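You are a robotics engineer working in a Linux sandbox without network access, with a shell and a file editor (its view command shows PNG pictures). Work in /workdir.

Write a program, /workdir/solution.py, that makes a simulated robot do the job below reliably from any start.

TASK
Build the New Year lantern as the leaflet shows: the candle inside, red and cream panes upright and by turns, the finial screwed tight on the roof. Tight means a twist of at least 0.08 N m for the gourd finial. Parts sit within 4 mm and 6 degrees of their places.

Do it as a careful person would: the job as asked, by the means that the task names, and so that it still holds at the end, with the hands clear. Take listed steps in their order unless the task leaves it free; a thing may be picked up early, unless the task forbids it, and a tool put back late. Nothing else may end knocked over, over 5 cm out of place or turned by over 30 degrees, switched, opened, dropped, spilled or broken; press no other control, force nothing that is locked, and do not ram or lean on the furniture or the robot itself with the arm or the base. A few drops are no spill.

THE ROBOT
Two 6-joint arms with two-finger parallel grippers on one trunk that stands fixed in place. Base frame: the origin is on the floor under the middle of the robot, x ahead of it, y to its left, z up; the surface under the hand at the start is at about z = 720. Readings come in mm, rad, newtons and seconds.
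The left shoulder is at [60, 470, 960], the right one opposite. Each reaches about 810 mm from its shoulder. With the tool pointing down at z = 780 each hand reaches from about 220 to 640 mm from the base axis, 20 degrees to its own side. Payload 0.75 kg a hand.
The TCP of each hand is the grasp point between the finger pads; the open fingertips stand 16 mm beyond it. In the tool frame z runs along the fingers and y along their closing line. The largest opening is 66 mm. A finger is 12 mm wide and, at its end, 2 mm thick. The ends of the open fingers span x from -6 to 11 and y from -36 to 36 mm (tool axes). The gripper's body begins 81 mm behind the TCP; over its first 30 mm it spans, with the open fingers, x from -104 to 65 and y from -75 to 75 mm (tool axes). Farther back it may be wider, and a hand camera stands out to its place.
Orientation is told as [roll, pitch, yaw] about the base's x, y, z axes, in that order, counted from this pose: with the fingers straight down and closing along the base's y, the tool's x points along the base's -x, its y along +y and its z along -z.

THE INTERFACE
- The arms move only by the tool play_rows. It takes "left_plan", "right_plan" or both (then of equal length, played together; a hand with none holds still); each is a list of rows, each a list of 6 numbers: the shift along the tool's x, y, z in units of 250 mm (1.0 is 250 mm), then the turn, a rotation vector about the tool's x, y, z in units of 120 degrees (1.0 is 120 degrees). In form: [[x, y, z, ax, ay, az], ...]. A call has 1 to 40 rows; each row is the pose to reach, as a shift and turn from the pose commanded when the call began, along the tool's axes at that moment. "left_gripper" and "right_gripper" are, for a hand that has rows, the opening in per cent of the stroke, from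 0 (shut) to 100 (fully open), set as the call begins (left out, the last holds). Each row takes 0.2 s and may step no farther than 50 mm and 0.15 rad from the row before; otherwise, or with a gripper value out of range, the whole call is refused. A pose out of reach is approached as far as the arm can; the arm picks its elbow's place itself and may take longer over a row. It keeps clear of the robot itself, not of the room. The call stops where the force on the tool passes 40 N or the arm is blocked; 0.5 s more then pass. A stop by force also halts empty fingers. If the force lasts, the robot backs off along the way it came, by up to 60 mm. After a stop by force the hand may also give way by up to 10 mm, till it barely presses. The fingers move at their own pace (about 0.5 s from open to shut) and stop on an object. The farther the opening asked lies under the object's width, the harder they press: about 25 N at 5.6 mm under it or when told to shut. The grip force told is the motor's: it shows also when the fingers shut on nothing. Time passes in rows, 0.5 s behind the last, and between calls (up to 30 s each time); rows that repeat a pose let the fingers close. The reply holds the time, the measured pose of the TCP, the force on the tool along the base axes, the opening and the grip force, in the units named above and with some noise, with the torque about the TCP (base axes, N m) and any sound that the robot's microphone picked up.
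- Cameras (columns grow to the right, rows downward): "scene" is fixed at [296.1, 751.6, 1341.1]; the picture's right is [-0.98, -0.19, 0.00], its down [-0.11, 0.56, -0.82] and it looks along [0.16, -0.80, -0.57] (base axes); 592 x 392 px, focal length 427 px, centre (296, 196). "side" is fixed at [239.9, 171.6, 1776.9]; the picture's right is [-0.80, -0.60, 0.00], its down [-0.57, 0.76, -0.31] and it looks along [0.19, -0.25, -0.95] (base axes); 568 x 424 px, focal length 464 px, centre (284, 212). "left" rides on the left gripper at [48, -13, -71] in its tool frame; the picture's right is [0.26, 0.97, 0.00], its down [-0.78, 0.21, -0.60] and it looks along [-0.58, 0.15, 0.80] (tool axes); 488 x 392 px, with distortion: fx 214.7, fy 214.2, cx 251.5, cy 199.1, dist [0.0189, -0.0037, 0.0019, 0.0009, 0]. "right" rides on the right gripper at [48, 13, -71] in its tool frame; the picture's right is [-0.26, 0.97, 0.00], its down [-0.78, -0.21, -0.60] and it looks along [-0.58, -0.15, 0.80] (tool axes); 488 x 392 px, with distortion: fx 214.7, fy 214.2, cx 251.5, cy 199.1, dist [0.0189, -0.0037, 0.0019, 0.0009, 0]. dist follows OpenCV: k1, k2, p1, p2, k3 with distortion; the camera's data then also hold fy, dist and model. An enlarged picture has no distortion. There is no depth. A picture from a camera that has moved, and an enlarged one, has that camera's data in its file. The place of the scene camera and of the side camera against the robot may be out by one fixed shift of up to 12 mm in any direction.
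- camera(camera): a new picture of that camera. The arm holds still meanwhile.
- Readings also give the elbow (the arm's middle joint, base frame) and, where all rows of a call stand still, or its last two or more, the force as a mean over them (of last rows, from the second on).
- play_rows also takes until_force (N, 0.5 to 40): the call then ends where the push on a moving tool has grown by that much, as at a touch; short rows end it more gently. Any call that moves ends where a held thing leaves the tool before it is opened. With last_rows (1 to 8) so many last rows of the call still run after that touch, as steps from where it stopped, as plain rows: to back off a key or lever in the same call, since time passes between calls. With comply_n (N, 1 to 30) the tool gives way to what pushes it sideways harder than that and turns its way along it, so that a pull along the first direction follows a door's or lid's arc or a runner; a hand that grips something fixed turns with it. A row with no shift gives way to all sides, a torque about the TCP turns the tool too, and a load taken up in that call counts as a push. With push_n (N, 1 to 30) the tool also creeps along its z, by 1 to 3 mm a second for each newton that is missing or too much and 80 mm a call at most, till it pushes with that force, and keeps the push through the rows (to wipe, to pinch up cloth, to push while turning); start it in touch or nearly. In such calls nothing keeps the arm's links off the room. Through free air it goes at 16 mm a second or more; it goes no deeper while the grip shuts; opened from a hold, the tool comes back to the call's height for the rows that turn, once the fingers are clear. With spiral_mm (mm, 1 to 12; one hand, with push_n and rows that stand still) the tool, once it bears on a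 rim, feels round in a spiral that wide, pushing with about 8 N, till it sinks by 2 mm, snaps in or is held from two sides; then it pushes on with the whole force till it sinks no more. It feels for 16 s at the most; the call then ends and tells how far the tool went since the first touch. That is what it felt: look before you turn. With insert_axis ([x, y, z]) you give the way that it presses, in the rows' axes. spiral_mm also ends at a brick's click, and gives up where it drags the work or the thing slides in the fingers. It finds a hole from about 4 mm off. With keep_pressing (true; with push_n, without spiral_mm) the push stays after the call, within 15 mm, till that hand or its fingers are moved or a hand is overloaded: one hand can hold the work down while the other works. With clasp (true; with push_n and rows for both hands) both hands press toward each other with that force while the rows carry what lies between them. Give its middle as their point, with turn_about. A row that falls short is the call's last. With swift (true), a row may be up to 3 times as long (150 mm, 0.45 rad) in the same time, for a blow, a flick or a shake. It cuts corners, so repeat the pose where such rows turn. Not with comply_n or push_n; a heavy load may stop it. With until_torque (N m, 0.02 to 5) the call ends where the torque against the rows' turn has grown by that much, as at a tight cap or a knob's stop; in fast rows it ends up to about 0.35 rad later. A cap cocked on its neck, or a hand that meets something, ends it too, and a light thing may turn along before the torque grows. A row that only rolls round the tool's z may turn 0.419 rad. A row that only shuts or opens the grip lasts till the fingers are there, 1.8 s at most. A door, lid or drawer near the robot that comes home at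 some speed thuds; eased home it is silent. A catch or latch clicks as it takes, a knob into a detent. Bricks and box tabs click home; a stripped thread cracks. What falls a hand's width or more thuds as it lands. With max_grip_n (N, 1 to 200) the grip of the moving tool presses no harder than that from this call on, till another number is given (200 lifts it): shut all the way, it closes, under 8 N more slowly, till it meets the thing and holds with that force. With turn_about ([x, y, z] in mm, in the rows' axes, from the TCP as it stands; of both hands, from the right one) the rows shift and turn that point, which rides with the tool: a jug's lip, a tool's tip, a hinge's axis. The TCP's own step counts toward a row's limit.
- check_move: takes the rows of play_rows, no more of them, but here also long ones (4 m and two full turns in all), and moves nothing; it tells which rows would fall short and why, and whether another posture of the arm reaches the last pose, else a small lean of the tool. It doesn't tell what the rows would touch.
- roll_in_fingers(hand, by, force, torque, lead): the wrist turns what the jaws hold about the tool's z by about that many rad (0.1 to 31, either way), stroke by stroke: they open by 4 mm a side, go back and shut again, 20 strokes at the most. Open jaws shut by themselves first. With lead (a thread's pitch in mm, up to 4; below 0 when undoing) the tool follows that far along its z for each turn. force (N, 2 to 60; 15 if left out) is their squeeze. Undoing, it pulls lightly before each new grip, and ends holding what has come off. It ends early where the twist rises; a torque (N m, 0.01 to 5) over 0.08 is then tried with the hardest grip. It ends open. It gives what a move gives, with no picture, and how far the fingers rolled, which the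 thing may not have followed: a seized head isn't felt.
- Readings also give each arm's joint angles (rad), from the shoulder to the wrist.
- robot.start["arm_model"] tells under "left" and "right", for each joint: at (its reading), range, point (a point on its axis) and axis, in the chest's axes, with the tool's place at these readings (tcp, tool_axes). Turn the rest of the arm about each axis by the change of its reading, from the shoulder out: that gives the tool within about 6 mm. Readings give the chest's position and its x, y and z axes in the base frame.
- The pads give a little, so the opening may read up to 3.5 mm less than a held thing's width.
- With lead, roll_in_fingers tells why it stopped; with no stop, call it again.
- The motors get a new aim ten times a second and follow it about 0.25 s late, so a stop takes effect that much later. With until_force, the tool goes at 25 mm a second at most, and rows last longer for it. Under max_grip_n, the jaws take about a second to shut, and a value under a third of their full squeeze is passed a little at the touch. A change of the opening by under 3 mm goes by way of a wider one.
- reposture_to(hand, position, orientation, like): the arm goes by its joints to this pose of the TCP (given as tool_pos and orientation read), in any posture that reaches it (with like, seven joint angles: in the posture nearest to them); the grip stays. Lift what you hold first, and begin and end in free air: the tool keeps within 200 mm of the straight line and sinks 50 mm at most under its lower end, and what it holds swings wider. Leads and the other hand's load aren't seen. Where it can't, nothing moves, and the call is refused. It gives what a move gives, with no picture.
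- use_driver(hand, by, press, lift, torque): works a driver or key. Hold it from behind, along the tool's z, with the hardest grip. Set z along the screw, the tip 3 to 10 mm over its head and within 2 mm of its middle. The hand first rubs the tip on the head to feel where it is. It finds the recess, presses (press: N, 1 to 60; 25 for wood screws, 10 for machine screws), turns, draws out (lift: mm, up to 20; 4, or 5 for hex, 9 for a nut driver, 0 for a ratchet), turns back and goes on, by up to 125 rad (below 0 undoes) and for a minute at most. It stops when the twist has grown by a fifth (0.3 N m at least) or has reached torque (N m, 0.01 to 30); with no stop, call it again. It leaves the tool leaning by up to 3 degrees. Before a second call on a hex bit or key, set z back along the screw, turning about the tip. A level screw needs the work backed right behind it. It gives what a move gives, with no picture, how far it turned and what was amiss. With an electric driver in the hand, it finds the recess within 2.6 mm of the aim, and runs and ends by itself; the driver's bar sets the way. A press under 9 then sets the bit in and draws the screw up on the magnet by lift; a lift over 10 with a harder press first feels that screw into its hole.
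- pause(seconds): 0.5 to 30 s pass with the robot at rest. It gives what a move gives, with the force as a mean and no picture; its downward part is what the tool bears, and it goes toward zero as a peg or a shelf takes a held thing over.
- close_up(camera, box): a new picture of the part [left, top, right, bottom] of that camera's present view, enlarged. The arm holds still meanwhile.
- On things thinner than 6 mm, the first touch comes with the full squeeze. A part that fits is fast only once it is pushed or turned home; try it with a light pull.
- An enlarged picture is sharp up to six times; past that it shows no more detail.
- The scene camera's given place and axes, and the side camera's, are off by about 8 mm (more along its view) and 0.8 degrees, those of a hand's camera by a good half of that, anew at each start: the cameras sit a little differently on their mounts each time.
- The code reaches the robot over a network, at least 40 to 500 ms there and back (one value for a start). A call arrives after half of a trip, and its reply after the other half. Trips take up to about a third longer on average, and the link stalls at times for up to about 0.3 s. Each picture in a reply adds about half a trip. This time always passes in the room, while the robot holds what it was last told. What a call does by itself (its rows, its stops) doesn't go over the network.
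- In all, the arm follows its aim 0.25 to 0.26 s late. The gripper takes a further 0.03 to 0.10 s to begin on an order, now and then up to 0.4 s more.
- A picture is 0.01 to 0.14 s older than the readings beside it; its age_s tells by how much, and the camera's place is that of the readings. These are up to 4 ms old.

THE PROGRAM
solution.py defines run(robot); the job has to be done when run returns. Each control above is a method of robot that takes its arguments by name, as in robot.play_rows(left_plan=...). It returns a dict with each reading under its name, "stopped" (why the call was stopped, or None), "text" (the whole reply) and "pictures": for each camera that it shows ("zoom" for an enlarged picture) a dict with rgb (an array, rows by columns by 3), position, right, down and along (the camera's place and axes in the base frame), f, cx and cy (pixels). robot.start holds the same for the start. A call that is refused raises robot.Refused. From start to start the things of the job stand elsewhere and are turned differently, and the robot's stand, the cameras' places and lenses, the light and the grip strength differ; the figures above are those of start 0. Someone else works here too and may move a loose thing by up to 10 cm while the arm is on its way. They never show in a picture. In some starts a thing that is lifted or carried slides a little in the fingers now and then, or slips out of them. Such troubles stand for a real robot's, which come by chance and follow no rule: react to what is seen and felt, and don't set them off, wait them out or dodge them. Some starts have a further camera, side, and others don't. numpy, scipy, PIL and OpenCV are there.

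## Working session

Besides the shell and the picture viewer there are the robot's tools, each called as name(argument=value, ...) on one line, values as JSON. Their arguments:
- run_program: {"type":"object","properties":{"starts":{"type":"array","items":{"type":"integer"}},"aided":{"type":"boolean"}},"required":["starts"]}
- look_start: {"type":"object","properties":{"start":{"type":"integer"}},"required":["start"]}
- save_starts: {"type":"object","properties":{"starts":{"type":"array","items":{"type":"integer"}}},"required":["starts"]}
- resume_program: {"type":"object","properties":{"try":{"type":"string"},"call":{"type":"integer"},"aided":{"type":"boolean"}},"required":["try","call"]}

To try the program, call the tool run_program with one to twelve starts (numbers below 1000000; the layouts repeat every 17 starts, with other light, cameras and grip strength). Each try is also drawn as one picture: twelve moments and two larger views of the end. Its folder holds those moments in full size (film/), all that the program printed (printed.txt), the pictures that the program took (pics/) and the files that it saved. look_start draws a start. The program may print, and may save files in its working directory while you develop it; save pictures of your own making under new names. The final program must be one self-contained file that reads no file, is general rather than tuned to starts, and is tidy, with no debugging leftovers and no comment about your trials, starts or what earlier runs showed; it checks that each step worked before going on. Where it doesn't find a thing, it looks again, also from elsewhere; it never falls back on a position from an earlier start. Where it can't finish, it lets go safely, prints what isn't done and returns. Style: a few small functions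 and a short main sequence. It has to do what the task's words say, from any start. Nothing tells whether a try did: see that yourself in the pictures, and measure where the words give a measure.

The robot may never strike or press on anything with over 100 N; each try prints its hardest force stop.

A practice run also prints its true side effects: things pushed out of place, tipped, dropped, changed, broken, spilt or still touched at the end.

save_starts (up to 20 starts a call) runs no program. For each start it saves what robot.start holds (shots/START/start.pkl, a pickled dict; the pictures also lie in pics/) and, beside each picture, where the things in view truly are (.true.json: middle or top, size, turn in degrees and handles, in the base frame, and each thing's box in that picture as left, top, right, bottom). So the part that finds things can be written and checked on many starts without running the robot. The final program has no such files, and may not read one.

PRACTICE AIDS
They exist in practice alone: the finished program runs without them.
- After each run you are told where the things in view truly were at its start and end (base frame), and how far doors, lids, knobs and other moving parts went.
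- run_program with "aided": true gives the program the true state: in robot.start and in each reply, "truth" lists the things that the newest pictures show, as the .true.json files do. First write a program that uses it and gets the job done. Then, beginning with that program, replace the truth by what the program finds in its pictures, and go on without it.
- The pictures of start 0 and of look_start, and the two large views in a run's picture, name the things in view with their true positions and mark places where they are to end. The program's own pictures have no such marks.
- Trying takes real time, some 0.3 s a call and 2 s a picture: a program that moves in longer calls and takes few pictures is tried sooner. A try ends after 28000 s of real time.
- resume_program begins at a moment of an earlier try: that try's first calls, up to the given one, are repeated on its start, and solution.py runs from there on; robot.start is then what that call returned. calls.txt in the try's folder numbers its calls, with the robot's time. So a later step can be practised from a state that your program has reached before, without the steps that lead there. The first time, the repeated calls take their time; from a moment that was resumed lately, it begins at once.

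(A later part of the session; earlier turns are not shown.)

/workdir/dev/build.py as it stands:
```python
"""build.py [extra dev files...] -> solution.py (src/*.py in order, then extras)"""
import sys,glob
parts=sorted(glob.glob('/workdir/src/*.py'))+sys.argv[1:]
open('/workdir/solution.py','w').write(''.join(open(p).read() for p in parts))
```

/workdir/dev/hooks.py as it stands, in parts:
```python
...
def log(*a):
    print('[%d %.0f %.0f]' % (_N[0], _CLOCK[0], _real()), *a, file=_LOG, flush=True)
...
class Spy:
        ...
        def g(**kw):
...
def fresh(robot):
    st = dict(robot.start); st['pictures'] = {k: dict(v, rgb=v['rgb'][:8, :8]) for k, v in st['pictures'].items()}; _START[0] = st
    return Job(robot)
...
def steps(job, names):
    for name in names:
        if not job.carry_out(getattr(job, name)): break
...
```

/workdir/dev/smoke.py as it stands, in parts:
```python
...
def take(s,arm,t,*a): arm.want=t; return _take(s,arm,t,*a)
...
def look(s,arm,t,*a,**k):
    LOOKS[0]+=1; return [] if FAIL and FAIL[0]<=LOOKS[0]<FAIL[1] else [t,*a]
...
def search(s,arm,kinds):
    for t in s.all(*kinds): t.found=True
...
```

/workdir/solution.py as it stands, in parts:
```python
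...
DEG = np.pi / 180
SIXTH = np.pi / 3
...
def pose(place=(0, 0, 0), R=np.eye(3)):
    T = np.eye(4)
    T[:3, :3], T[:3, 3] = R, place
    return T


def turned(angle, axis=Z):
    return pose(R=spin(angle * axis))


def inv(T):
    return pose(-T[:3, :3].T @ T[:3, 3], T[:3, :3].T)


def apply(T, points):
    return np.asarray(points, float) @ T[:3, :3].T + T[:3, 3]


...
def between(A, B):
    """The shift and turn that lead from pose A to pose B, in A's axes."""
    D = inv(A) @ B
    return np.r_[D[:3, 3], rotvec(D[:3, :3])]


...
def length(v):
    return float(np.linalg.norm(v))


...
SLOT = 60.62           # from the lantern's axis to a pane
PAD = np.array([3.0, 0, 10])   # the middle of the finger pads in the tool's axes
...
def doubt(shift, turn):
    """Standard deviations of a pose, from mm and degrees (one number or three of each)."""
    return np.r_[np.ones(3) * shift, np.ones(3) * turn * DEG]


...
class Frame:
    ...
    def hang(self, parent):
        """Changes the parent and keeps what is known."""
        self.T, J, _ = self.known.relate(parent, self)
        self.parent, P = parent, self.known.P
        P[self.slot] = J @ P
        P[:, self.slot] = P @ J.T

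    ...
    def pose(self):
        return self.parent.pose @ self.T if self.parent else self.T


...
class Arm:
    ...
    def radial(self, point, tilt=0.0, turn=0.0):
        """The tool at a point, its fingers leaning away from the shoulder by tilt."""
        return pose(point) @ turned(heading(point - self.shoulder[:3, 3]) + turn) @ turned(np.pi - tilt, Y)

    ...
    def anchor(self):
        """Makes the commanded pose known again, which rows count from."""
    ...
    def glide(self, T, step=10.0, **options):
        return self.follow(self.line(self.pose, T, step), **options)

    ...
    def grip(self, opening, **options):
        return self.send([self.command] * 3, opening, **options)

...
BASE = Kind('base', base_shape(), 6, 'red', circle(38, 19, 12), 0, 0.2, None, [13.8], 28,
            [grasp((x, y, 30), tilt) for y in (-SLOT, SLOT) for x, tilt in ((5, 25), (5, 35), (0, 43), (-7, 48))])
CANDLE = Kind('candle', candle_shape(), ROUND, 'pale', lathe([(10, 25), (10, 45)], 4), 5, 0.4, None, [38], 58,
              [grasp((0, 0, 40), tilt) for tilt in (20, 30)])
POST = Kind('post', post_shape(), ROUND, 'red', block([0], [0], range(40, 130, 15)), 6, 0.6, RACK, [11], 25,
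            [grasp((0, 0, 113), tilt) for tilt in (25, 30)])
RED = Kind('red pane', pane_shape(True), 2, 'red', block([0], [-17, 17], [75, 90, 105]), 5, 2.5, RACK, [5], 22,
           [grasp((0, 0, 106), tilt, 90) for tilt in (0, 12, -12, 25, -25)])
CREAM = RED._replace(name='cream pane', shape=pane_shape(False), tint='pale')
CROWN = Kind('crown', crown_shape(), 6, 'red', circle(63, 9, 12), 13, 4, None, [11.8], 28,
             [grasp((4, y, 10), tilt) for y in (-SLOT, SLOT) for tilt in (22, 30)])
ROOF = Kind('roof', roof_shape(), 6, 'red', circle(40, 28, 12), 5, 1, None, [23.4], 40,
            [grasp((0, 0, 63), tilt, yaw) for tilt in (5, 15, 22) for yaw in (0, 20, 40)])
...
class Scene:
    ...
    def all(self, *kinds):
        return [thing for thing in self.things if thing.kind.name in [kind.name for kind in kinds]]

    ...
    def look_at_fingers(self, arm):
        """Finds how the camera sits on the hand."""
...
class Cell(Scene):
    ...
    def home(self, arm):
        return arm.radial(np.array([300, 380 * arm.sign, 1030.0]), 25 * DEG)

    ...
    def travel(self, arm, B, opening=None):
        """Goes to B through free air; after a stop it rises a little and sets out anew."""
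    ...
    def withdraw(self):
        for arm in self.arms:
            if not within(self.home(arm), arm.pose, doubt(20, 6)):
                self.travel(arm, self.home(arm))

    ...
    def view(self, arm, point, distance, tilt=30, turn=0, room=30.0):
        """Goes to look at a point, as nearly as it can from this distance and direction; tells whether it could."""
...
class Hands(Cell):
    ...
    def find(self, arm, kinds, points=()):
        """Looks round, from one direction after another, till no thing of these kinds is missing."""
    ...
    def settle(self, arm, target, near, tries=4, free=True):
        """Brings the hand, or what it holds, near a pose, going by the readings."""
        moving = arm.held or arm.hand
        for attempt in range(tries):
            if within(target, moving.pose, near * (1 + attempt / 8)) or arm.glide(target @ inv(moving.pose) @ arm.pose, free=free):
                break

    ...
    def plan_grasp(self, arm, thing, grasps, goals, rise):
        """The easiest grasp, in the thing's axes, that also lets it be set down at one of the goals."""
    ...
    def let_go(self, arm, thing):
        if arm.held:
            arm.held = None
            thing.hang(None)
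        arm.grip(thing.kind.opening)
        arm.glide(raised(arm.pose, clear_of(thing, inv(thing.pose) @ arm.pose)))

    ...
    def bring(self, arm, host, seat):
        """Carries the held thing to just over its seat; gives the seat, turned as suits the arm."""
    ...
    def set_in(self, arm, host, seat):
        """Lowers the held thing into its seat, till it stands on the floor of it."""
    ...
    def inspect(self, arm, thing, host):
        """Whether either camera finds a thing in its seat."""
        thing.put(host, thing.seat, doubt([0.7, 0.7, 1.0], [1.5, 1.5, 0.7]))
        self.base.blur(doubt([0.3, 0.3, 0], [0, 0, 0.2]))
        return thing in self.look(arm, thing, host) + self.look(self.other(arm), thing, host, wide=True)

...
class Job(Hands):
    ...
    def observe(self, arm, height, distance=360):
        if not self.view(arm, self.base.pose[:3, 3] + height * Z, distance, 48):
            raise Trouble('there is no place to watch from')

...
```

```bash
cd /workdir && cat > dev/panerel.py <<'E'
import sys,re,numpy as np
num=lambda m:[float(x) for x in re.findall(r'-?\d+\.\d*',m)]
rows=[]
for run in sys.argv[1:]:
    cur=''; 
    for l in open(f'{run}/log.txt'):
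        if not l.startswith('['): continue
        m=l.split('] ',1)[1].strip()
        if m.startswith('FIT '): cur=m; st=None
        if 'pane' not in cur: continue
        if m.startswith('release at'): st=num(m); g=[]
        elif st and m.startswith('grip r'): g.append(num(m.split('width')[1]))
        elif st and m.startswith('inspect'):
            v=num(m); rows.append((st[0]+106*np.radians(st[4]),run[-7:],st,g[0][0],g[0][3],g[1][3],v[0],v[2],v[4],v[6])); st=None
for r in sorted(rows): print('top %.1f %s rel x%.1f z%.1f s%.1f roll%.1f yaw%.1f w%.1f dy %.1f %.1f -> x%.1f z%.1f s%.1f hand %.1f'%(r[0],r[1],r[2][0],r[2][2],r[2][4],r[2][3],r[2][5],*r[3:]))
E
python3 dev/panerel.py runs/028_start*; awk '/^\[28[0-9]|^\[29[0-9]/' runs/028_start24/log.txt | grep -v measure | cut -c1-170 | head -50
```

```text
top -2.0 start33 rel x-2.6 z1.1 s0.3 roll-0.0 yaw0.1 w7.8 dy -0.2 -0.1 -> x-0.1 z1.0 s0.8 hand -1.2
top -1.7 start22 rel x-2.4 z1.5 s0.4 roll-0.0 yaw0.0 w7.7 dy 0.2 -0.2 -> x-1.2 z0.8 s0.2 hand -1.0
top -1.1 start18 rel x-0.9 z0.7 s-0.1 roll-0.1 yaw0.1 w7.7 dy -0.3 0.4 -> x-0.4 z0.6 s2.1 hand -1.0
top -0.9 start20 rel x-1.3 z1.0 s0.2 roll0.0 yaw-0.0 w7.8 dy -0.3 -0.1 -> x-0.9 z0.9 s4.4 hand -0.5
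top -0.9 start25 rel x-1.1 z0.6 s0.1 roll0.1 yaw-0.1 w7.6 dy 0.3 -0.0 -> x-0.6 z0.6 s-1.3 hand -1.6
top -0.7 start24 rel x-1.3 z1.4 s0.3 roll-0.0 yaw-0.1 w7.9 dy 0.1 -0.1 -> x-0.7 z0.5 s2.2 hand -0.1
top -0.7 start22 rel x-0.9 z0.1 s0.1 roll0.0 yaw-0.0 w7.7 dy -0.1 0.5 -> x-0.2 z-0.0 s0.5 hand -0.7
top -0.7 start22 rel x-0.7 z0.4 s0.0 roll-0.0 yaw-0.1 w7.7 dy 0.0 0.1 -> x-0.3 z0.8 s-2.6 hand -0.8
top -0.6 start25 rel x-1.0 z-0.0 s0.2 roll0.2 yaw0.2 w7.6 dy -0.2 0.1 -> x-0.9 z0.1 s4.0 hand 0.1
top -0.5 start20 rel x-0.7 z0.2 s0.1 roll0.2 yaw0.1 w7.5 dy 0.0 -0.0 -> x-0.9 z0.1 s0.3 hand -0.4
top -0.5 start31 rel x-0.5 z0.2 s0.0 roll0.1 yaw0.2 w7.6 dy -0.0 -0.1 -> x-0.7 z0.2 s2.6 hand 0.2
top -0.5 start29 rel x-0.3 z-0.1 s-0.1 roll-0.1 yaw-0.2 w7.8 dy 0.1 -0.6 -> x-0.4 z-0.2 s-0.6 hand 0.1
top -0.4 start27 rel x-0.6 z0.2 s0.1 roll-0.1 yaw-0.1 w8.0 dy -0.0 -0.0 -> x-0.7 z0.1 s4.7 hand -0.1
top -0.4 start29 rel x-0.6 z-0.9 s0.1 roll-0.2 yaw0.0 w7.8 dy -0.1 -0.1 -> x-0.7 z-0.3 s0.3 hand -0.6
top -0.4 start31 rel x-0.4 z0.9 s0.0 roll0.3 yaw-0.0 w7.6 dy -0.0 0.0 -> x0.1 z0.6 s-0.8 hand -0.2
top -0.4 start33 rel x-0.4 z0.8 s0.0 roll-0.0 yaw-0.0 w7.5 dy 0.2 -0.0 -> x-0.6 z0.7 s3.0 hand -0.3
top -0.3 start31 rel x-0.7 z1.4 s0.2 roll-0.1 yaw0.1 w7.6 dy -0.0 0.1 -> x-0.1 z0.5 s-2.6 hand 0.0
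top -0.3 start19 rel x-0.5 z0.6 s0.1 roll0.2 yaw-0.1 w7.8 dy 0.2 0.1 -> x-0.7 z0.1 s-0.5 hand -0.5
top -0.3 start25 rel x-0.1 z0.2 s-0.1 roll0.2 yaw0.1 w7.6 dy 0.1 -0.0 -> x-0.1 z0.2 s0.4 hand -0.2
top -0.2 start17 rel x-0.4 z0.6 s0.1 roll-0.0 yaw-0.0 w7.7 dy 0.6 -0.6 -> x-0.5 z0.2 s1.4 hand -0.4
top -0.2 start17 rel x-0.2 z1.0 s0.0 roll-0.1 yaw-0.0 w7.7 dy -0.2 -0.1 -> x-0.0 z0.7 s3.9 hand -0.4
top -0.2 start20 rel x-0.2 z0.3 s-0.0 roll-0.2 yaw0.1 w7.5 dy 0.6 -0.1 -> x-0.7 z0.3 s-1.6 hand -0.7
top -0.2 start17 rel x-0.0 z0.8 s-0.1 roll0.3 yaw0.0 w7.7 dy -0.2 -0.1 -> x-0.7 z0.3 s3.3 hand 0.5
top -0.2 start22 rel x-0.0 z0.7 s-0.1 roll-0.0 yaw0.0 w7.7 dy -0.1 -0.1 -> x-0.7 z0.3 s3.9 hand 0.2
top -0.1 start19 rel x-0.3 z0.4 s0.1 roll0.1 yaw0.0 w7.8 dy -0.5 0.3 -> x-0.6 z0.2 s3.5 hand 0.3
top -0.1 start17 rel x-0.1 z0.2 s0.0 roll-0.0 yaw-0.1 w7.7 dy 0.2 -0.4 -> x-0.5 z0.1 s0.0 hand 0.0
top -0.1 start20 rel x-0.1 z0.8 s0.0 roll-0.2 yaw-0.2 w7.5 dy 0.1 -0.1 -> x-0.6 z0.4 s0.3 hand -0.1
top -0.1 start25 rel x-0.1 z0.2 s-0.0 roll0.1 yaw-0.2 w7.6 dy -0.1 -0.1 -> x-1.0 z0.4 s3.9 hand 0.1
top -0.1 start20 rel x0.1 z0.7 s-0.1 roll0.2 yaw0.1 w7.8 dy -0.1 -0.0 -> x-0.3 z0.4 s0.2 hand 0.3
top -0.0 start31 rel x-0.4 z1.1 s0.2 roll0.0 yaw0.1 w7.6 dy -0.1 0.1 -> x-0.4 z0.6 s2.9 hand 0.1
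top -0.0 start25 rel x-0.0 z0.3 s-0.0 roll0.1 yaw-0.0 w7.6 dy 0.0 0.0 -> x-0.6 z0.4 s4.5 hand -0.1
top 0.1 start24 rel x-0.3 z-0.1 s0.2 roll0.2 yaw0.1 w7.9 dy 0.2 -0.1 -> x0.2 z-0.3 s-1.9 hand -0.1
top 0.1 start27 rel x-0.1 z0.6 s0.1 roll0.3 yaw-0.1 w8.0 dy -0.6 -0.1 -> x-0.2 z0.8 s0.5 hand 0.9
top 0.1 start17 rel x0.1 z0.4 s0.0 roll-0.0 yaw0.2 w7.7 dy 0.0 -0.0 -> x0.2 z0.3 s-2.4 hand -0.1
top 0.1 start33 rel x0.1 z-0.6 s0.0 roll-0.0 yaw-0.0 w7.5 dy -0.1 0.0 -> x-0.2 z-0.2 s3.6 hand 0.5
top 0.1 start33 rel x0.1 z0.6 s0.0 roll0.2 yaw0.0 w7.5 dy -0.1 0.0 -> x-0.2 z0.5 s0.2 hand 0.2
top 0.1 start18 rel x0.3 z-0.3 s-0.1 roll-0.1 yaw0.0 w7.7 dy 0.5 0.0 -> x-0.0 z-0.3 s-0.3 hand -0.2
top 0.1 start27 rel x0.3 z0.4 s-0.1 roll-0.0 yaw-0.0 w8.0 dy 0.0 0.0 -> x-0.4 z0.1 s0.5 hand 0.5
top 0.2 start24 rel x-0.0 z0.8 s0.1 roll0.2 yaw0.2 w7.9 dy 0.1 0.1 -> x-0.2 z0.5 s0.6 hand -0.2
top 0.2 start29 rel x0.0 z-0.5 s0.1 roll0.1 yaw0.0 w7.8 dy 0.1 0.1 -> x-0.1 z-0.0 s-0.2 hand -0.5
top 0.2 start18 rel x0.2 z0.3 s-0.0 roll-0.1 yaw-0.0 w7.7 dy 0.3 -0.0 -> x-0.0 z0.2 s-0.6 hand 0.3
top 0.2 start27 rel x0.6 z0.3 s-0.2 roll-0.2 yaw0.1 w8.0 dy -0.0 0.0 -> x-0.2 z0.3 s0.5 hand 0.5
top 0.2 start29 rel x0.6 z0.9 s-0.2 roll-0.1 yaw0.1 w7.8 dy -0.4 -0.2 -> x-0.0 z-0.1 s0.2 hand 1.1
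top 0.3 start25 rel x0.5 z0.4 s-0.1 roll0.2 yaw0.0 w7.6 dy -0.1 -0.1 -> x-0.1 z0.3 s0.5 hand 0.4
top 0.3 start18 rel x0.7 z0.2 s-0.2 roll0.1 yaw-0.0 w7.7 dy 0.5 -0.1 -> x0.3 z0.7 s0.0 hand -0.1
top 0.4 start19 rel x0.4 z0.3 s0.0 roll-0.0 yaw-0.0 w7.8 dy 0.4 -0.1 -> x-0.3 z0.6 s1.9 hand 0.0
top 0.4 start31 rel x0.6 z0.9 s-0.1 roll-0.1 yaw0.1 w7.6 dy 0.0 0.1 -> x-0.1 z0.2 s-4.1 hand 0.5
top 0.4 start19 rel x0.8 z0.9 s-0.2 roll-0.1 yaw0.1 w7.8 dy 0.0 -0.1 -> x0.2 z0.5 s0.3 hand 0.6
top 0.4 start24 rel x0.8 z0.2 s-0.2 roll0.3 yaw-0.0 w7.9 dy -0.1 -0.2 -> x-0.1 z0.1 s0.3 hand 0.8
top 0.5 start19 rel x0.7 z0.9 s-0.1 roll0.2 yaw-0.1 w7.8 dy 0.1 -0.0 -> x-0.2 z0.8 s-3.5 hand 0.8
top 0.6 start27 rel x0.6 z0.0 s-0.0 roll0.1 yaw-0.0 w8.0 dy 0.2 0.2 -> x-0.4 z-0.2 s0.8 hand 0.5
top 0.6 start22 rel x1.0 z1.1 s-0.2 roll0.2 yaw-0.2 w7.7 dy 0.2 -0.5 -> x-0.2 z0.7 s-0.4 hand 1.0
top 0.6 start27 rel x1.0 z2.1 s-0.2 roll0.1 yaw0.1 w8.0 dy 0.0 -0.1 -> x-0.1 z0.9 s0.6 hand 1.2
top 0.7 start17 rel x0.5 z-0.0 s0.1 roll-0.0 yaw-0.2 w7.7 dy -0.2 -0.7 -> x0.3 z0.0 s2.3 hand -0.2
top 0.8 start24 rel x1.0 z1.2 s-0.1 roll0.2 yaw-0.1 w7.9 dy -0.2 -0.1 -> x-0.2 z-0.4 s-3.4 hand 1.0
top 0.8 start31 rel x1.0 z1.1 s-0.1 roll0.0 yaw-0.1 w7.6 dy 0.1 0.0 -> x-0.2 z-0.4 s-3.4 hand 0.8
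top 0.9 start25 rel x1.6 z1.5 s-0.4 roll0.2 yaw-0.0 w7.6 dy -0.1 0.0 -> x-0.2 z0.6 s1.5 hand 1.1
top 0.9 start33 rel x1.1 z1.2 s-0.1 roll0.1 yaw-0.2 w7.8 dy -0.0 -0.0 -> x0.4 z1.1 s-0.1 hand 1.0
top 1.0 start18 rel x1.2 z0.4 s-0.1 roll0.1 yaw-0.3 w7.7 dy -0.0 0.0 -> x-0.3 z0.4 s-0.3 hand 1.3
top 1.0 start24 rel x1.6 z1.0 s-0.3 roll0.0 yaw-0.2 w7.9 dy 0.0 -0.2 -> x-0.1 z0.6 s0.5 hand 1.0
top 1.0 start33 rel x1.6 z0.9 s-0.3 roll0.0 yaw-0.1 w7.8 dy 0.1 -0.0 -> x0.1 z0.7 s0.3 hand 1.1
top 1.1 start18 rel x1.1 z1.0 s-0.0 roll-0.1 yaw-0.0 w7.7 dy 0.0 0.1 -> x-0.7 z0.7 s4.6 hand 1.2
top 1.1 start33 rel x1.5 z0.9 s-0.2 roll0.1 yaw-0.2 w7.8 dy 0.0 0.0 -> x-0.1 z-0.7 s-2.3 hand 1.2
top 1.1 start29 rel x1.7 z1.1 s-0.3 roll0.2 yaw-0.1 w7.8 dy 0.3 0.0 -> x-0.3 z0.2 s1.1 hand 1.3
top 1.3 start19 rel x1.7 z1.3 s-0.2 roll0.0 yaw-0.1 w7.8 dy -0.0 0.1 -> x0.3 z0.6 s-0.5 hand 1.4
top 1.4 start29 rel x2.0 z1.9 s-0.3 roll0.2 yaw-0.1 w7.8 dy 0.1 0.1 -> x-0.4 z0.9 s2.2 hand 1.3
top 1.5 start20 rel x1.9 z1.3 s-0.2 roll0.1 yaw-0.0 w7.8 dy 0.1 0.2 -> x-0.3 z0.7 s-0.4 hand 1.4
top 1.8 start22 rel x2.4 z2.6 s-0.3 roll-0.0 yaw-0.2 w7.7 dy 0.1 0.1 -> x-0.2 z0.6 s-2.2 hand 1.7
[280 484 1323]      move r 2 by [-1.  4.  1. -0. -0. -3.] miss [ 0.8 -4.2 -0.9  0.1  0.1  3.2]
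[280 484 1323]   release at [-1.3 -0.4  1.4] [-0.   0.3 -0.1]
[281 485 1328]   grip r 7.5 width 7.9 force 0.1 moved [-0.1  0.1 -0. ] [-0. -0. -0.]
[282 487 1333]   grip r 22 width 21.8 force 0.0 moved [ 0.1 -0.1 -0. ] [0. 0. 0.]
[284 487 1339]   inspect red pane9 True [-0.7 -0.5  0.5] [-0.2  2.2 -0.6] hand [ -0.08   0.54 106.08]
[285 490 1348]      move r 6 by [ -0.  37. -64.  -0.  31.  -2.] miss [ 0.7 -1.6  1.8 -1.8  2.7  0. ]
[286 492 1356]      move r 5 by [ -1. -29.  55.   2. -29.  -0.] miss [-0.9 -1.7  3.7  1.1 -5.2 -1.2]
[288 492 1362]   inspect red pane9 True [-0.2  0.   0.3] [ 0.1 -1.8 -0.1] hand [ -0.4    0.77 104.57]
[289 495 1370]      move r 6 by [  1. -29.  53.  -2. -21.   0.] miss [ 0.1 -3.3  2.7  0.2 -5.  -1.8]
[290 497 1375]      move r 5 by [ -0.  33. -57.  -0.  30.   2.] miss [ 0.1 -0.4  5.4  2.3 -3.4 -1.5]
[292 497 1382]   inspect red pane9 True [-0.5 -0.5  0.6] [-0.2  2.2 -0.3] hand [  1.05   0.48 103.29]
[293 500 1388]      move r 6 by [  0.  33. -65.  -3.  31.   2.] miss [ 0.5  0.9  0.5 -1.  -1.1  0.6]
[294 502 1395]      move r 6 by [ -0. -32.  56.   1. -25.  -1.] miss [-0.2 -3.6  4.9  2.9 -5.1 -0.2]
[296 502 1400]   inspect red pane9 True [-0.5 -0.5  0.4] [-0.2  2.3 -0.4] hand [ -0.16   0.3  105.09]
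[297 506 1408]      move r 6 by [  0.  34. -62.  -3.  32.   1.] miss [-0.5  0.6 -2.  -1.8  1.3 -0.9]
[298 508 1412]      move r 6 by [  1. -31.  59.   2. -27.   1.] miss [ 0.7 -3.6  4.4 -1.1 -5.1  0.4]
[299 509 1415]   grip r 22 width 21.8 force 0.0 moved [ 0.1 -0.1 -0.3] [ 0.1 -0.   0.1]
```

```bash
cd /workdir && cat > dev/x_pane.py <<'E'

def explore(self):
    arm = self.right
    self.observe(self.left, 70, 400)
    rng = np.random.default_rng(int(abs(self.base.pose[0, 0]) * 1e6) + int(arm.reply['clock'] * 1000))
    slot = turned((rng.integers(6) + 0.5) * SIXTH) @ pose((SLOT, 0, 20))
    pane = sorted(self.all(RED), key=lambda t: abs(t.pose[1, 3]))[0]
    assert self.take(arm, pane, self.plan_grasp(arm, pane, RED.grasps, [self.base.pose @ slot], 156))
    seat = self.bring(arm, self.base, slot); self.set_in(arm, self.base, seat)
    arm.held, pane.seat, G = None, seat, inv(pane.T); pane.hang(self.base)
    arm.grip(22)
    at = lambda x, z=0: self.base.pose @ seat @ pose((x, 0, z)) @ G
    def state():
        self.inspect(arm, pane, self.base); foot, slant = between(seat, pane.T)[[0, 4]]
        t = min((t for t in _TRUTH['last'] if 'pane' in t['name']), key=lambda t: length(np.array(t['centre']) - apply(pane.pose, 62 * Z)))
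        return foot, slant / DEG, t['tilt'], apply(inv(self.base.pose @ seat) @ arm.pose, PAD)[0]
    def centre(x): self.settle(arm, at(x), doubt([3, 0.4, 3], 1.0), 2, free=False)
    def slow(foot, s):
        x = foot - np.sign(s) * (arm.width / 2 - 2.5)
        arm.glide(at(x + np.sign(s) * 5), 3); arm.glide(at(x), 0.5); arm.glide(at(foot), 3)
    def narrow(foot, s):
        centre(foot); arm.grip(10); arm.glide(at(foot - np.sign(s) * 2.3), 1); arm.glide(at(foot), 1); arm.grip(22)
    def cage6(foot, s): centre(foot); arm.grip(6); arm.grip(6); arm.grip(22)
    def cage7up(foot, s): centre(foot); arm.grip(7); arm.glide(at(foot, 30), 4); arm.grip(22); arm.glide(at(foot), 6)
    def squeeze(foot, s): centre(foot); arm.grip(0); arm.grip(22)
    def soft(foot, s): centre(foot); arm.grip(0, max_grip_n=3); arm.grip(22, max_grip_n=200)
    def steps_(foot, s): centre(foot); arm.grip(14); arm.grip(9); arm.grip(5.5); arm.grip(22)
    ways = [slow, narrow, cage6, cage7up, squeeze, soft, steps_]
    foot, s, T, h = state(); log('TRIAL direct -> foot %.1f s %.1f T %d hand %.1f' % (foot, s, T, h))
    for i in range(28):
        way = ways[(i + int(slot[0, 3])) % len(ways)]
        if abs(s) < 1.3:
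            side = rng.choice([-1, 1]); arm.glide(at(foot + side * (arm.width / 2 + 2)), 4); arm.glide(at(foot), 4); s = 3 * side
        s0 = s; way(foot, s); foot, s, T, h = state()
        log('TRIAL', way.__name__, 'from %.1f -> foot %.1f s %.1f T %d hand %.1f' % (s0, foot, s, T, h))
    self.let_go(arm, pane)
Job.explore = explore

def get_ready(self):
    for arm in self.arms:
        arm.anchor(); self.look_at_fingers(arm)
    for arm in self.right, self.left: self.travel(arm, self.home(arm))
    trays = {self.right: [[RED, CREAM], [ROOF]], self.left: [[POST], [CANDLE, CROWN]]}
    for arm in self.right, self.left:
        self.travel(arm, arm.radial(np.array([300, 160 * arm.sign, 1000.0]), 22 * DEG))
        self.look(arm, self.base) if self.base.found else self.search(arm, [BASE])
        self.find(arm, [BASE])
        for distance, tilt, turn in (330, 45, -25), (300, 20, 30):
            self.view(arm, self.base.pose[:3, 3], distance, tilt, turn); self.look(arm, self.base)
        for kinds in trays[arm]: self.find(arm, kinds)
        self.withdraw()

def run(robot):
    job = fresh(Spy(robot))
    steps(job, ['get_ready', 'draw_base_near', 'explore'])
E
python3 dev/build.py dev/hooks.py dev/x_pane.py && python3 -c "import ast;ast.parse(open('solution.py').read())"; cat dev/smoke.py | head -30
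```

```text
"""smoke.py N: runs /workdir/solution.py against a kinematic fake robot with perfect vision"""
import os,sys,glob,json,pickle
os.makedirs('/workdir/tmp/t',exist_ok=True); os.chdir('/workdir/tmp/t')
exec(compile(open('/workdir/solution.py').read(),'solution.py','exec'))
n=int(sys.argv[1]); TT={}
for f in glob.glob(f'/workdir/shots/{n}/pics/*.true.json'):
    for t in json.load(open(f))['things']: TT[tuple(t['centre'])]=t
TT=list(TT.values()); JOB=[None]; CALLS={}
class Robot:
    Refused=KeyError
    start=pickle.load(open(f'/workdir/shots/{n}/start.pkl','rb'))
    def __init__(s):
        s.r={k:v for k,v in s.start.items() if k!='pictures'}; s.r.update(text='',stopped=None,truth=TT); s.cmd={}
    def out(s,name): CALLS[name]=CALLS.get(name,0)+1; return dict(s.r)
    def put(s,side):
        arm=getattr(JOB[0],side); q=inverse(inv(arm.shoulder)@s.cmd[side]); q=q+Arm.SAG*Links.load(q); T=arm.shoulder@forward(q)[0]
        s.r[side+'_tool_pos']=T[:3,3].tolist(); s.r[side+'_orientation']=Rotation.from_matrix((T@inv(DOWN))[:3,:3]).as_euler('xyz').tolist()
    def reposture_to(s,hand,position,orientation,like):
        s.cmd[hand]=pose(position,Rotation.from_euler('xyz',orientation).as_matrix())@DOWN; s.put(hand); return s.out('repo')
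    def play_rows(s,**k):
        side='left' if 'left_plan' in k else 'right'; json.dumps(k); rows=np.array(k[side+'_plan'])*np.repeat([250,120*DEG],3); assert 0<len(rows)<=40
        s.cmd[side]=s.cmd[side]@nudge(rows[-1]); s.put(side); g=k.get(side+'_gripper'); J=JOB[0]; arm=getattr(J,side)
        if g is not None: s.r[side+'_grip_width']=g*.66 if g else min(J.things,key=lambda t:length(apply(t.pose,t.shape.ball[0])-arm.pose[:3,3])-t.shape.ball[1]*(t is J.base and not J.candle.done)*.5 if not hasattr(arm,'want') else t is not arm.want).kind.widths[0]-1
        if len(rows)==1 and abs(rows[0][5]-0.03)<1e-6 and s.r[side+'_grip_width']<30 and J.finial.T[2,3]<70.2: s.r['right_wrist_torque']=[0,0,.3]
        else: s.r['right_wrist_torque']=[0,0,0.]
        if J.finial.parent is J.roof and rows[-1][5]>1.5 and s.r[side+'_grip_width']<30:
            J.finial.T[2,3]=max(J.finial.T[2,3]-rows[-1][5]/6.28,69.8)
            if J.finial.T[2,3]<69.9: s.cmd[side]=s.cmd[side]@turned(-1); s.put(side); return dict(s.out('rows'),stopped='torque')
        return s.out('rows')
    def pause(s,seconds): return s.out('pause')
```

run_program(starts=[0,1,2,4,6,9,10,12], aided=true)

```text
start 0: the program ran to its end; ended at 426 s after 275 calls; force stops 0; side effects: none; picture: runs/029_start0/film.png
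truly, at the start (base frame, mm): lantern base middle [535.0, -50.0, 739.0], turned -90.0 degrees; lantern post middle [450.0, 365.0, 798.0], turned -90.0 degrees; lantern post middle [450.0, 325.0, 798.0], turned -90.0 degrees; lantern post middle [450.0, 285.0, 798.0], turned -90.0 degrees; lantern post middle [450.0, 245.0, 798.0], turned -90.0 degrees; lantern post middle [450.0, 205.0, 798.0], turned -90.0 degrees; lantern post middle [450.0, 165.0, 798.0], turned -90.0 degrees; lantern crown middle [605.0, 295.0, 742.0], turned -90.0 degrees; battery candle middle [520.0, 170.0, 761.0], turned -90.0 degrees; red lantern pane middle [442.0, -283.0, 787.0], turned -90.0 degrees; cream lantern pane middle [442.0, -447.0, 787.0], turned -90.0 degrees; red lantern pane middle [442.0, -365.0, 787.0], turned -90.0 degrees; cream lantern pane middle [495.0, -283.0, 787.0], turned -90.0 degrees; red lantern pane middle [501.0, -447.0, 787.0], turned -90.0 degrees; cream lantern pane middle [495.0, -365.0, 787.0], turned -90.0 degrees; lantern roof middle [616.0, -365.0, 765.0], turned -90.0 degrees
truly, at the end (base frame, mm): lantern base middle [291.0, -78.0, 739.0], turned -31.0 degrees; lantern post middle [450.0, 365.0, 798.0], turned -90.0 degrees; lantern post middle [450.0, 325.0, 798.0], turned -90.0 degrees; lantern post middle [450.0, 285.0, 798.0], turned -90.0 degrees; lantern post middle [450.0, 245.0, 798.0], turned -90.0 degrees; lantern post middle [450.0, 205.0, 798.0], turned -90.0 degrees; lantern post middle [450.0, 165.0, 798.0], turned -90.0 degrees; lantern crown middle [605.0, 295.0, 742.0], turned -90.0 degrees; battery candle middle [520.0, 170.0, 761.0], turned -90.0 degrees; red lantern pane middle [321.0, -26.0, 802.0], turned 149.0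 degrees; cream lantern pane middle [442.0, -447.0, 787.0], turned -90.0 degrees; red lantern pane middle [442.0, -365.0, 787.0], turned -90.0 degrees; cream lantern pane middle [495.0, -283.0, 787.0], turned -90.0 degrees; red lantern pane middle [501.0, -447.0, 787.0], turned -90.0 degrees; cream lantern pane middle [495.0, -365.0, 787.0], turned -90.0 degrees; lantern roof middle [616.0, -365.0, 765.0], turned -90.0 degrees

start 1: the program ran to its end; ended at 410 s after 288 calls; force stops 0; side effects: none; picture: runs/029_start1/film.png
truly, at the start (base frame, mm): lantern base middle [535.0, 50.0, 739.0], turned -90.0 degrees; lantern post middle [450.0, 465.0, 798.0], turned -90.0 degrees; lantern post middle [450.0, 425.0, 798.0], turned -90.0 degrees; lantern post middle [450.0, 385.0, 798.0], turned -90.0 degrees; lantern post middle [450.0, 345.0, 798.0], turned -90.0 degrees; lantern post middle [450.0, 305.0, 798.0], turned -90.0 degrees; lantern post middle [450.0, 265.0, 798.0], turned -90.0 degrees; lantern crown middle [605.0, 395.0, 742.0], turned -90.0 degrees; battery candle middle [520.0, 270.0, 761.0], turned -90.0 degrees; red lantern pane middle [442.0, -183.0, 787.0], turned -90.0 degrees; cream lantern pane middle [442.0, -347.0, 787.0], turned -90.0 degrees; red lantern pane middle [442.0, -265.0, 787.0], turned -90.0 degrees; cream lantern pane middle [495.0, -183.0, 787.0], turned -90.0 degrees; red lantern pane middle [495.0, -347.0, 787.0], turned -90.0 degrees; cream lantern pane middle [495.0, -265.0, 787.0], turned -90.0 degrees; lantern roof middle [642.0, -331.0, 765.0], turned 167.0 degrees
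truly, at the end (base frame, mm): lantern base middle [295.0, -71.0, 739.0], turned -120.0 degrees; lantern post middle [450.0, 465.0, 798.0], turned -90.0 degrees; lantern post middle [450.0, 425.0, 798.0], turned -90.0 degrees; lantern post middle [450.0, 385.0, 798.0], turned -90.0 degrees; lantern post middle [450.0, 345.0, 798.0], turned -90.0 degrees; lantern post middle [450.0, 305.0, 798.0], turned -90.0 degrees; lantern post middle [450.0, 265.0, 798.0], turned -90.0 degrees; lantern crown middle [605.0, 395.0, 742.0], turned -90.0 degrees; battery candle middle [520.0, 270.0, 761.0], turned -90.0 degrees; red lantern pane middle [294.0, -10.0, 802.0], turned 0.0 degrees; cream lantern pane middle [442.0, -347.0, 787.0], turned -90.0 degrees; red lantern pane middle [442.0, -265.0, 787.0], turned -90.0 degrees; cream lantern pane middle [495.0, -183.0, 787.0], turned -90.0 degrees; red lantern pane middle [495.0, -347.0, 787.0], turned -90.0 degrees; cream lantern pane middle [495.0, -265.0, 787.0], turned -90.0 degrees; lantern roof middle [642.0, -331.0, 765.0], turned 167.0 degrees

start 2: the program ran to its end; ended at 513 s after 275 calls; force stops 0; side effects: none; picture: runs/029_start2/film.png
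truly, at the start (base frame, mm): lantern base middle [535.0, 0.0, 739.0], turned -90.0 degrees; lantern post middle [450.0, 415.0, 798.0], turned -90.0 degrees; lantern post middle [450.0, 375.0, 798.0], turned -90.0 degrees; lantern post middle [450.0, 335.0, 798.0], turned -90.0 degrees; lantern post middle [450.0, 295.0, 798.0], turned -90.0 degrees; lantern post middle [450.0, 255.0, 798.0], turned -90.0 degrees; lantern post middle [450.0, 215.0, 798.0], turned -90.0 degrees; lantern crown middle [605.0, 345.0, 742.0], turned -90.0 degrees; battery candle middle [520.0, 220.0, 761.0], turned -90.0 degrees; red lantern pane middle [442.0, -233.0, 787.0], turned -90.0 degrees; cream lantern pane middle [442.0, -397.0, 787.0], turned -90.0 degrees; red lantern pane middle [442.0, -315.0, 787.0], turned -90.0 degrees; cream lantern pane middle [495.0, -233.0, 787.0], turned -90.0 degrees; red lantern pane middle [495.0, -397.0, 787.0], turned -90.0 degrees; cream lantern pane middle [495.0, -315.0, 787.0], turned -90.0 degrees; lantern roof middle [626.0, -337.0, 765.0], turned -87.0 degrees
truly, at the end (base frame, mm): lantern base middle [289.0, -76.0, 739.0], turned 16.0 degrees; lantern post middle [450.0, 415.0, 798.0], turned -90.0 degrees; lantern post middle [450.0, 375.0, 798.0], turned -90.0 degrees; lantern post middle [450.0, 335.0, 798.0], turned -90.0 degrees; lantern post middle [450.0, 295.0, 798.0], turned -90.0 degrees; lantern post middle [450.0, 255.0, 798.0], turned -90.0 degrees; lantern post middle [450.0, 215.0, 798.0], turned -90.0 degrees; lantern crown middle [605.0, 345.0, 742.0], turned -90.0 degrees; battery candle middle [520.0, 220.0, 761.0], turned -90.0 degrees; red lantern pane middle [228.0, -61.0, 802.0], turned -104.0 degrees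; cream lantern pane middle [442.0, -397.0, 787.0], turned -90.0 degrees; red lantern pane middle [442.0, -315.0, 787.0], turned -90.0 degrees; cream lantern pane middle [495.0, -233.0, 787.0], turned -90.0 degrees; red lantern pane middle [495.0, -397.0, 787.0], turned -90.0 degrees; cream lantern pane middle [495.0, -315.0, 787.0], turned -90.0 degrees; lantern roof middle [626.0, -337.0, 765.0], turned -87.0 degrees

start 4: the program ran to its end; ended at 417 s after 275 calls; force stops 0; side effects: none; picture: runs/029_start4/film.png
truly, at the start (base frame, mm): lantern base middle [535.0, 50.0, 739.0], turned -90.0 degrees; lantern post middle [450.0, 465.0, 798.0], turned -90.0 degrees; lantern post middle [450.0, 425.0, 798.0], turned -90.0 degrees; lantern post middle [450.0, 385.0, 798.0], turned -90.0 degrees; lantern post middle [450.0, 345.0, 798.0], turned -90.0 degrees; lantern post middle [450.0, 305.0, 798.0], turned -90.0 degrees; lantern post middle [450.0, 265.0, 798.0], turned -90.0 degrees; lantern crown middle [710.0, 403.0, 739.0], turned -161.0 degrees; battery candle middle [520.0, 270.0, 761.0], turned -90.0 degrees; red lantern pane middle [442.0, -183.0, 787.0], turned -90.0 degrees; cream lantern pane middle [442.0, -347.0, 787.0], turned -90.0 degrees; red lantern pane middle [442.0, -265.0, 787.0], turned -90.0 degrees; cream lantern pane middle [495.0, -183.0, 787.0], turned -90.0 degrees; red lantern pane middle [495.0, -347.0, 787.0], turned -90.0 degrees; cream lantern pane middle [495.0, -265.0, 787.0], turned -90.0 degrees; lantern roof middle [642.0, -327.0, 765.0], turned 16.0 degrees
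truly, at the end (base frame, mm): lantern base middle [295.0, -69.0, 739.0], turned -119.0 degrees; lantern post middle [450.0, 465.0, 798.0], turned -90.0 degrees; lantern post middle [450.0, 425.0, 798.0], turned -90.0 degrees; lantern post middle [450.0, 385.0, 798.0], turned -90.0 degrees; lantern post middle [450.0, 345.0, 798.0], turned -90.0 degrees; lantern post middle [450.0, 305.0, 798.0], turned -90.0 degrees; lantern post middle [450.0, 265.0, 798.0], turned -90.0 degrees; lantern crown middle [710.0, 403.0, 739.0], turned -161.0 degrees; battery candle middle [520.0, 270.0, 761.0], turned -90.0 degrees; red lantern pane middle [295.0, -130.0, 802.0], turned -179.0 degrees; cream lantern pane middle [442.0, -347.0, 787.0], turned -90.0 degrees; red lantern pane middle [442.0, -265.0, 787.0], turned -90.0 degrees; cream lantern pane middle [495.0, -183.0, 787.0], turned -90.0 degrees; red lantern pane middle [495.0, -347.0, 787.0], turned -90.0 degrees; cream lantern pane middle [495.0, -265.0, 787.0], turned -90.0 degrees; lantern roof middle [642.0, -327.0, 765.0], turned 16.0 degrees

start 6: the program ran to its end; ended at 452 s after 268 calls; force stops 0; side effects: none; picture: runs/029_start6/film.png
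truly, at the start (base frame, mm): lantern base middle [535.0, -50.0, 739.0], turned -90.0 degrees; lantern post middle [450.0, 365.0, 798.0], turned -90.0 degrees; lantern post middle [450.0, 325.0, 798.0], turned -90.0 degrees; lantern post middle [450.0, 285.0, 798.0], turned -90.0 degrees; lantern post middle [450.0, 245.0, 798.0], turned -90.0 degrees; lantern post middle [450.0, 205.0, 798.0], turned -90.0 degrees; lantern post middle [450.0, 165.0, 798.0], turned -90.0 degrees; lantern crown middle [674.0, 359.0, 739.0], turned -101.0 degrees; battery candle middle [520.0, 170.0, 761.0], turned -90.0 degrees; red lantern pane middle [442.0, -283.0, 787.0], turned -90.0 degrees; cream lantern pane middle [442.0, -447.0, 787.0], turned -90.0 degrees; red lantern pane middle [442.0, -365.0, 787.0], turned -90.0 degrees; cream lantern pane middle [495.0, -283.0, 787.0], turned -90.0 degrees; red lantern pane middle [501.0, -447.0, 787.0], turned -90.0 degrees; cream lantern pane middle [495.0, -365.0, 787.0], turned -90.0 degrees; lantern roof middle [616.0, -365.0, 765.0], turned -90.0 degrees
truly, at the end (base frame, mm): lantern base middle [289.0, -71.0, 739.0], turned -30.0 degrees; lantern post middle [450.0, 365.0, 798.0], turned -90.0 degrees; lantern post middle [450.0, 325.0, 798.0], turned -90.0 degrees; lantern post middle [450.0, 285.0, 798.0], turned -90.0 degrees; lantern post middle [450.0, 245.0, 798.0], turned -90.0 degrees; lantern post middle [450.0, 205.0, 798.0], turned -90.0 degrees; lantern post middle [450.0, 165.0, 798.0], turned -90.0 degrees; lantern crown middle [674.0, 359.0, 739.0], turned -101.0 degrees; battery candle middle [520.0, 170.0, 761.0], turned -90.0 degrees; red lantern pane middle [232.0, -71.0, 802.0], turned -90.0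 degrees; cream lantern pane middle [442.0, -447.0, 787.0], turned -90.0 degrees; red lantern pane middle [442.0, -365.0, 787.0], turned -90.0 degrees; cream lantern pane middle [495.0, -283.0, 787.0], turned -90.0 degrees; red lantern pane middle [501.0, -447.0, 787.0], turned -90.0 degrees; cream lantern pane middle [495.0, -365.0, 787.0], turned -90.0 degrees; lantern roof middle [616.0, -365.0, 765.0], turned -90.0 degrees

start 9: the program ran to its end; ended at 418 s after 277 calls; force stops 0; side effects: none; picture: runs/029_start9/film.png
truly, at the start (base frame, mm): lantern base middle [350.0, 5.0, 739.0], turned 100.0 degrees; lantern post middle [450.0, 415.0, 798.0], turned -90.0 degrees; lantern post middle [450.0, 375.0, 798.0], turned -90.0 degrees; lantern post middle [450.0, 335.0, 798.0], turned -90.0 degrees; lantern post middle [450.0, 295.0, 798.0], turned -90.0 degrees; lantern post middle [450.0, 255.0, 798.0], turned -90.0 degrees; lantern post middle [450.0, 215.0, 798.0], turned -90.0 degrees; lantern crown middle [605.0, 345.0, 742.0], turned -90.0 degrees; battery candle middle [520.0, 220.0, 761.0], turned -90.0 degrees; red lantern pane middle [442.0, -233.0, 787.0], turned -90.0 degrees; cream lantern pane middle [442.0, -397.0, 787.0], turned -90.0 degrees; red lantern pane middle [442.0, -315.0, 787.0], turned -90.0 degrees; cream lantern pane middle [495.0, -233.0, 787.0], turned -90.0 degrees; red lantern pane middle [501.0, -397.0, 787.0], turned -90.0 degrees; cream lantern pane middle [495.0, -315.0, 787.0], turned -90.0 degrees; lantern roof middle [616.0, -315.0, 765.0], turned -90.0 degrees
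truly, at the end (base frame, mm): lantern base middle [295.0, -76.0, 739.0], turned 46.0 degrees; lantern post middle [450.0, 415.0, 798.0], turned -90.0 degrees; lantern post middle [450.0, 375.0, 798.0], turned -90.0 degrees; lantern post middle [450.0, 335.0, 798.0], turned -90.0 degrees; lantern post middle [450.0, 295.0, 798.0], turned -90.0 degrees; lantern post middle [450.0, 255.0, 798.0], turned -90.0 degrees; lantern post middle [450.0, 215.0, 798.0], turned -90.0 degrees; lantern crown middle [605.0, 345.0, 742.0], turned -90.0 degrees; battery candle middle [520.0, 220.0, 761.0], turned -90.0 degrees; red lantern pane middle [236.0, -93.0, 802.0], turned -74.0 degrees; cream lantern pane middle [442.0, -397.0, 787.0], turned -90.0 degrees; red lantern pane middle [442.0, -315.0, 787.0], turned -90.0 degrees; cream lantern pane middle [495.0, -233.0, 787.0], turned -90.0 degrees; red lantern pane middle [501.0, -397.0, 787.0], turned -90.0 degrees; cream lantern pane middle [495.0, -315.0, 787.0], turned -90.0 degrees; lantern roof middle [616.0, -315.0, 765.0], turned -90.0 degrees

start 10: the program ran to its end; ended at 457 s after 288 calls; force stops 0; side effects: none; picture: runs/029_start10/film.png
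truly, at the start (base frame, mm): lantern base middle [535.0, 50.0, 739.0], turned -90.0 degrees; lantern post middle [450.0, 465.0, 798.0], turned -90.0 degrees; lantern post middle [450.0, 425.0, 798.0], turned -90.0 degrees; lantern post middle [450.0, 385.0, 798.0], turned -90.0 degrees; lantern post middle [450.0, 345.0, 798.0], turned -90.0 degrees; lantern post middle [450.0, 305.0, 798.0], turned -90.0 degrees; lantern post middle [450.0, 265.0, 798.0], turned -90.0 degrees; lantern crown middle [605.0, 395.0, 742.0], turned -90.0 degrees; battery candle middle [520.0, 270.0, 761.0], turned -90.0 degrees; red lantern pane middle [442.0, -183.0, 787.0], turned -90.0 degrees; cream lantern pane middle [442.0, -347.0, 787.0], turned -90.0 degrees; red lantern pane middle [442.0, -265.0, 787.0], turned -90.0 degrees; cream lantern pane middle [495.0, -183.0, 787.0], turned -90.0 degrees; red lantern pane middle [495.0, -347.0, 787.0], turned -90.0 degrees; cream lantern pane middle [495.0, -265.0, 787.0], turned -90.0 degrees; lantern roof middle [643.0, -300.0, 765.0], turned 90.0 degrees
truly, at the end (base frame, mm): lantern base middle [292.0, -68.0, 739.0], turned -119.0 degrees; lantern post middle [450.0, 465.0, 798.0], turned -90.0 degrees; lantern post middle [450.0, 425.0, 798.0], turned -90.0 degrees; lantern post middle [450.0, 385.0, 798.0], turned -90.0 degrees; lantern post middle [450.0, 345.0, 798.0], turned -90.0 degrees; lantern post middle [450.0, 305.0, 798.0], turned -90.0 degrees; lantern post middle [450.0, 265.0, 798.0], turned -90.0 degrees; lantern crown middle [605.0, 395.0, 742.0], turned -90.0 degrees; battery candle middle [520.0, 270.0, 761.0], turned -90.0 degrees; red lantern pane middle [239.0, -100.0, 802.0], turned -59.0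 degrees; cream lantern pane middle [442.0, -347.0, 787.0], turned -90.0 degrees; red lantern pane middle [442.0, -265.0, 787.0], turned -90.0 degrees; cream lantern pane middle [495.0, -183.0, 787.0], turned -90.0 degrees; red lantern pane middle [495.0, -347.0, 787.0], turned -90.0 degrees; cream lantern pane middle [495.0, -265.0, 787.0], turned -90.0 degrees; lantern roof middle [643.0, -300.0, 765.0], turned 90.0 degrees

start 12: the program ran to its end; ended at 443 s after 288 calls; force stops 0; side effects: none; picture: runs/029_start12/film.png
truly, at the start (base frame, mm): lantern base middle [535.0, -50.0, 739.0], turned -90.0 degrees; lantern post middle [450.0, 365.0, 798.0], turned -90.0 degrees; lantern post middle [450.0, 325.0, 798.0], turned -90.0 degrees; lantern post middle [450.0, 285.0, 798.0], turned -90.0 degrees; lantern post middle [450.0, 245.0, 798.0], turned -90.0 degrees; lantern post middle [450.0, 205.0, 798.0], turned -90.0 degrees; lantern post middle [450.0, 165.0, 798.0], turned -90.0 degrees; lantern crown middle [605.0, 295.0, 742.0], turned -90.0 degrees; battery candle middle [520.0, 170.0, 761.0], turned -90.0 degrees; red lantern pane middle [442.0, -283.0, 787.0], turned -90.0 degrees; cream lantern pane middle [442.0, -447.0, 787.0], turned -90.0 degrees; red lantern pane middle [442.0, -365.0, 787.0], turned -90.0 degrees; cream lantern pane middle [495.0, -283.0, 787.0], turned -90.0 degrees; red lantern pane middle [501.0, -447.0, 787.0], turned -90.0 degrees; cream lantern pane middle [495.0, -365.0, 787.0], turned -90.0 degrees; lantern roof middle [616.0, -365.0, 765.0], turned -90.0 degrees
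truly, at the end (base frame, mm): lantern base middle [290.0, -71.0, 739.0], turned -14.0 degrees; lantern post middle [450.0, 365.0, 798.0], turned -90.0 degrees; lantern post middle [450.0, 325.0, 798.0], turned -90.0 degrees; lantern post middle [450.0, 285.0, 798.0], turned -90.0 degrees; lantern post middle [450.0, 245.0, 798.0], turned -90.0 degrees; lantern post middle [450.0, 205.0, 798.0], turned -90.0 degrees; lantern post middle [450.0, 165.0, 798.0], turned -90.0 degrees; lantern crown middle [605.0, 295.0, 742.0], turned -90.0 degrees; battery candle middle [520.0, 170.0, 761.0], turned -90.0 degrees; red lantern pane middle [276.0, -131.0, 802.0], turned 166.0 degrees; cream lantern pane middle [442.0, -447.0, 787.0], turned -90.0 degrees; red lantern pane middle [442.0, -365.0, 787.0], turned -90.0 degrees; cream lantern pane middle [495.0, -283.0, 787.0], turned -90.0 degrees; red lantern pane middle [501.0, -447.0, 787.0], turned -90.0 degrees; cream lantern pane middle [495.0, -365.0, 787.0], turned -90.0 degrees; lantern roof middle [616.0, -365.0, 765.0], turned -90.0 degrees
```

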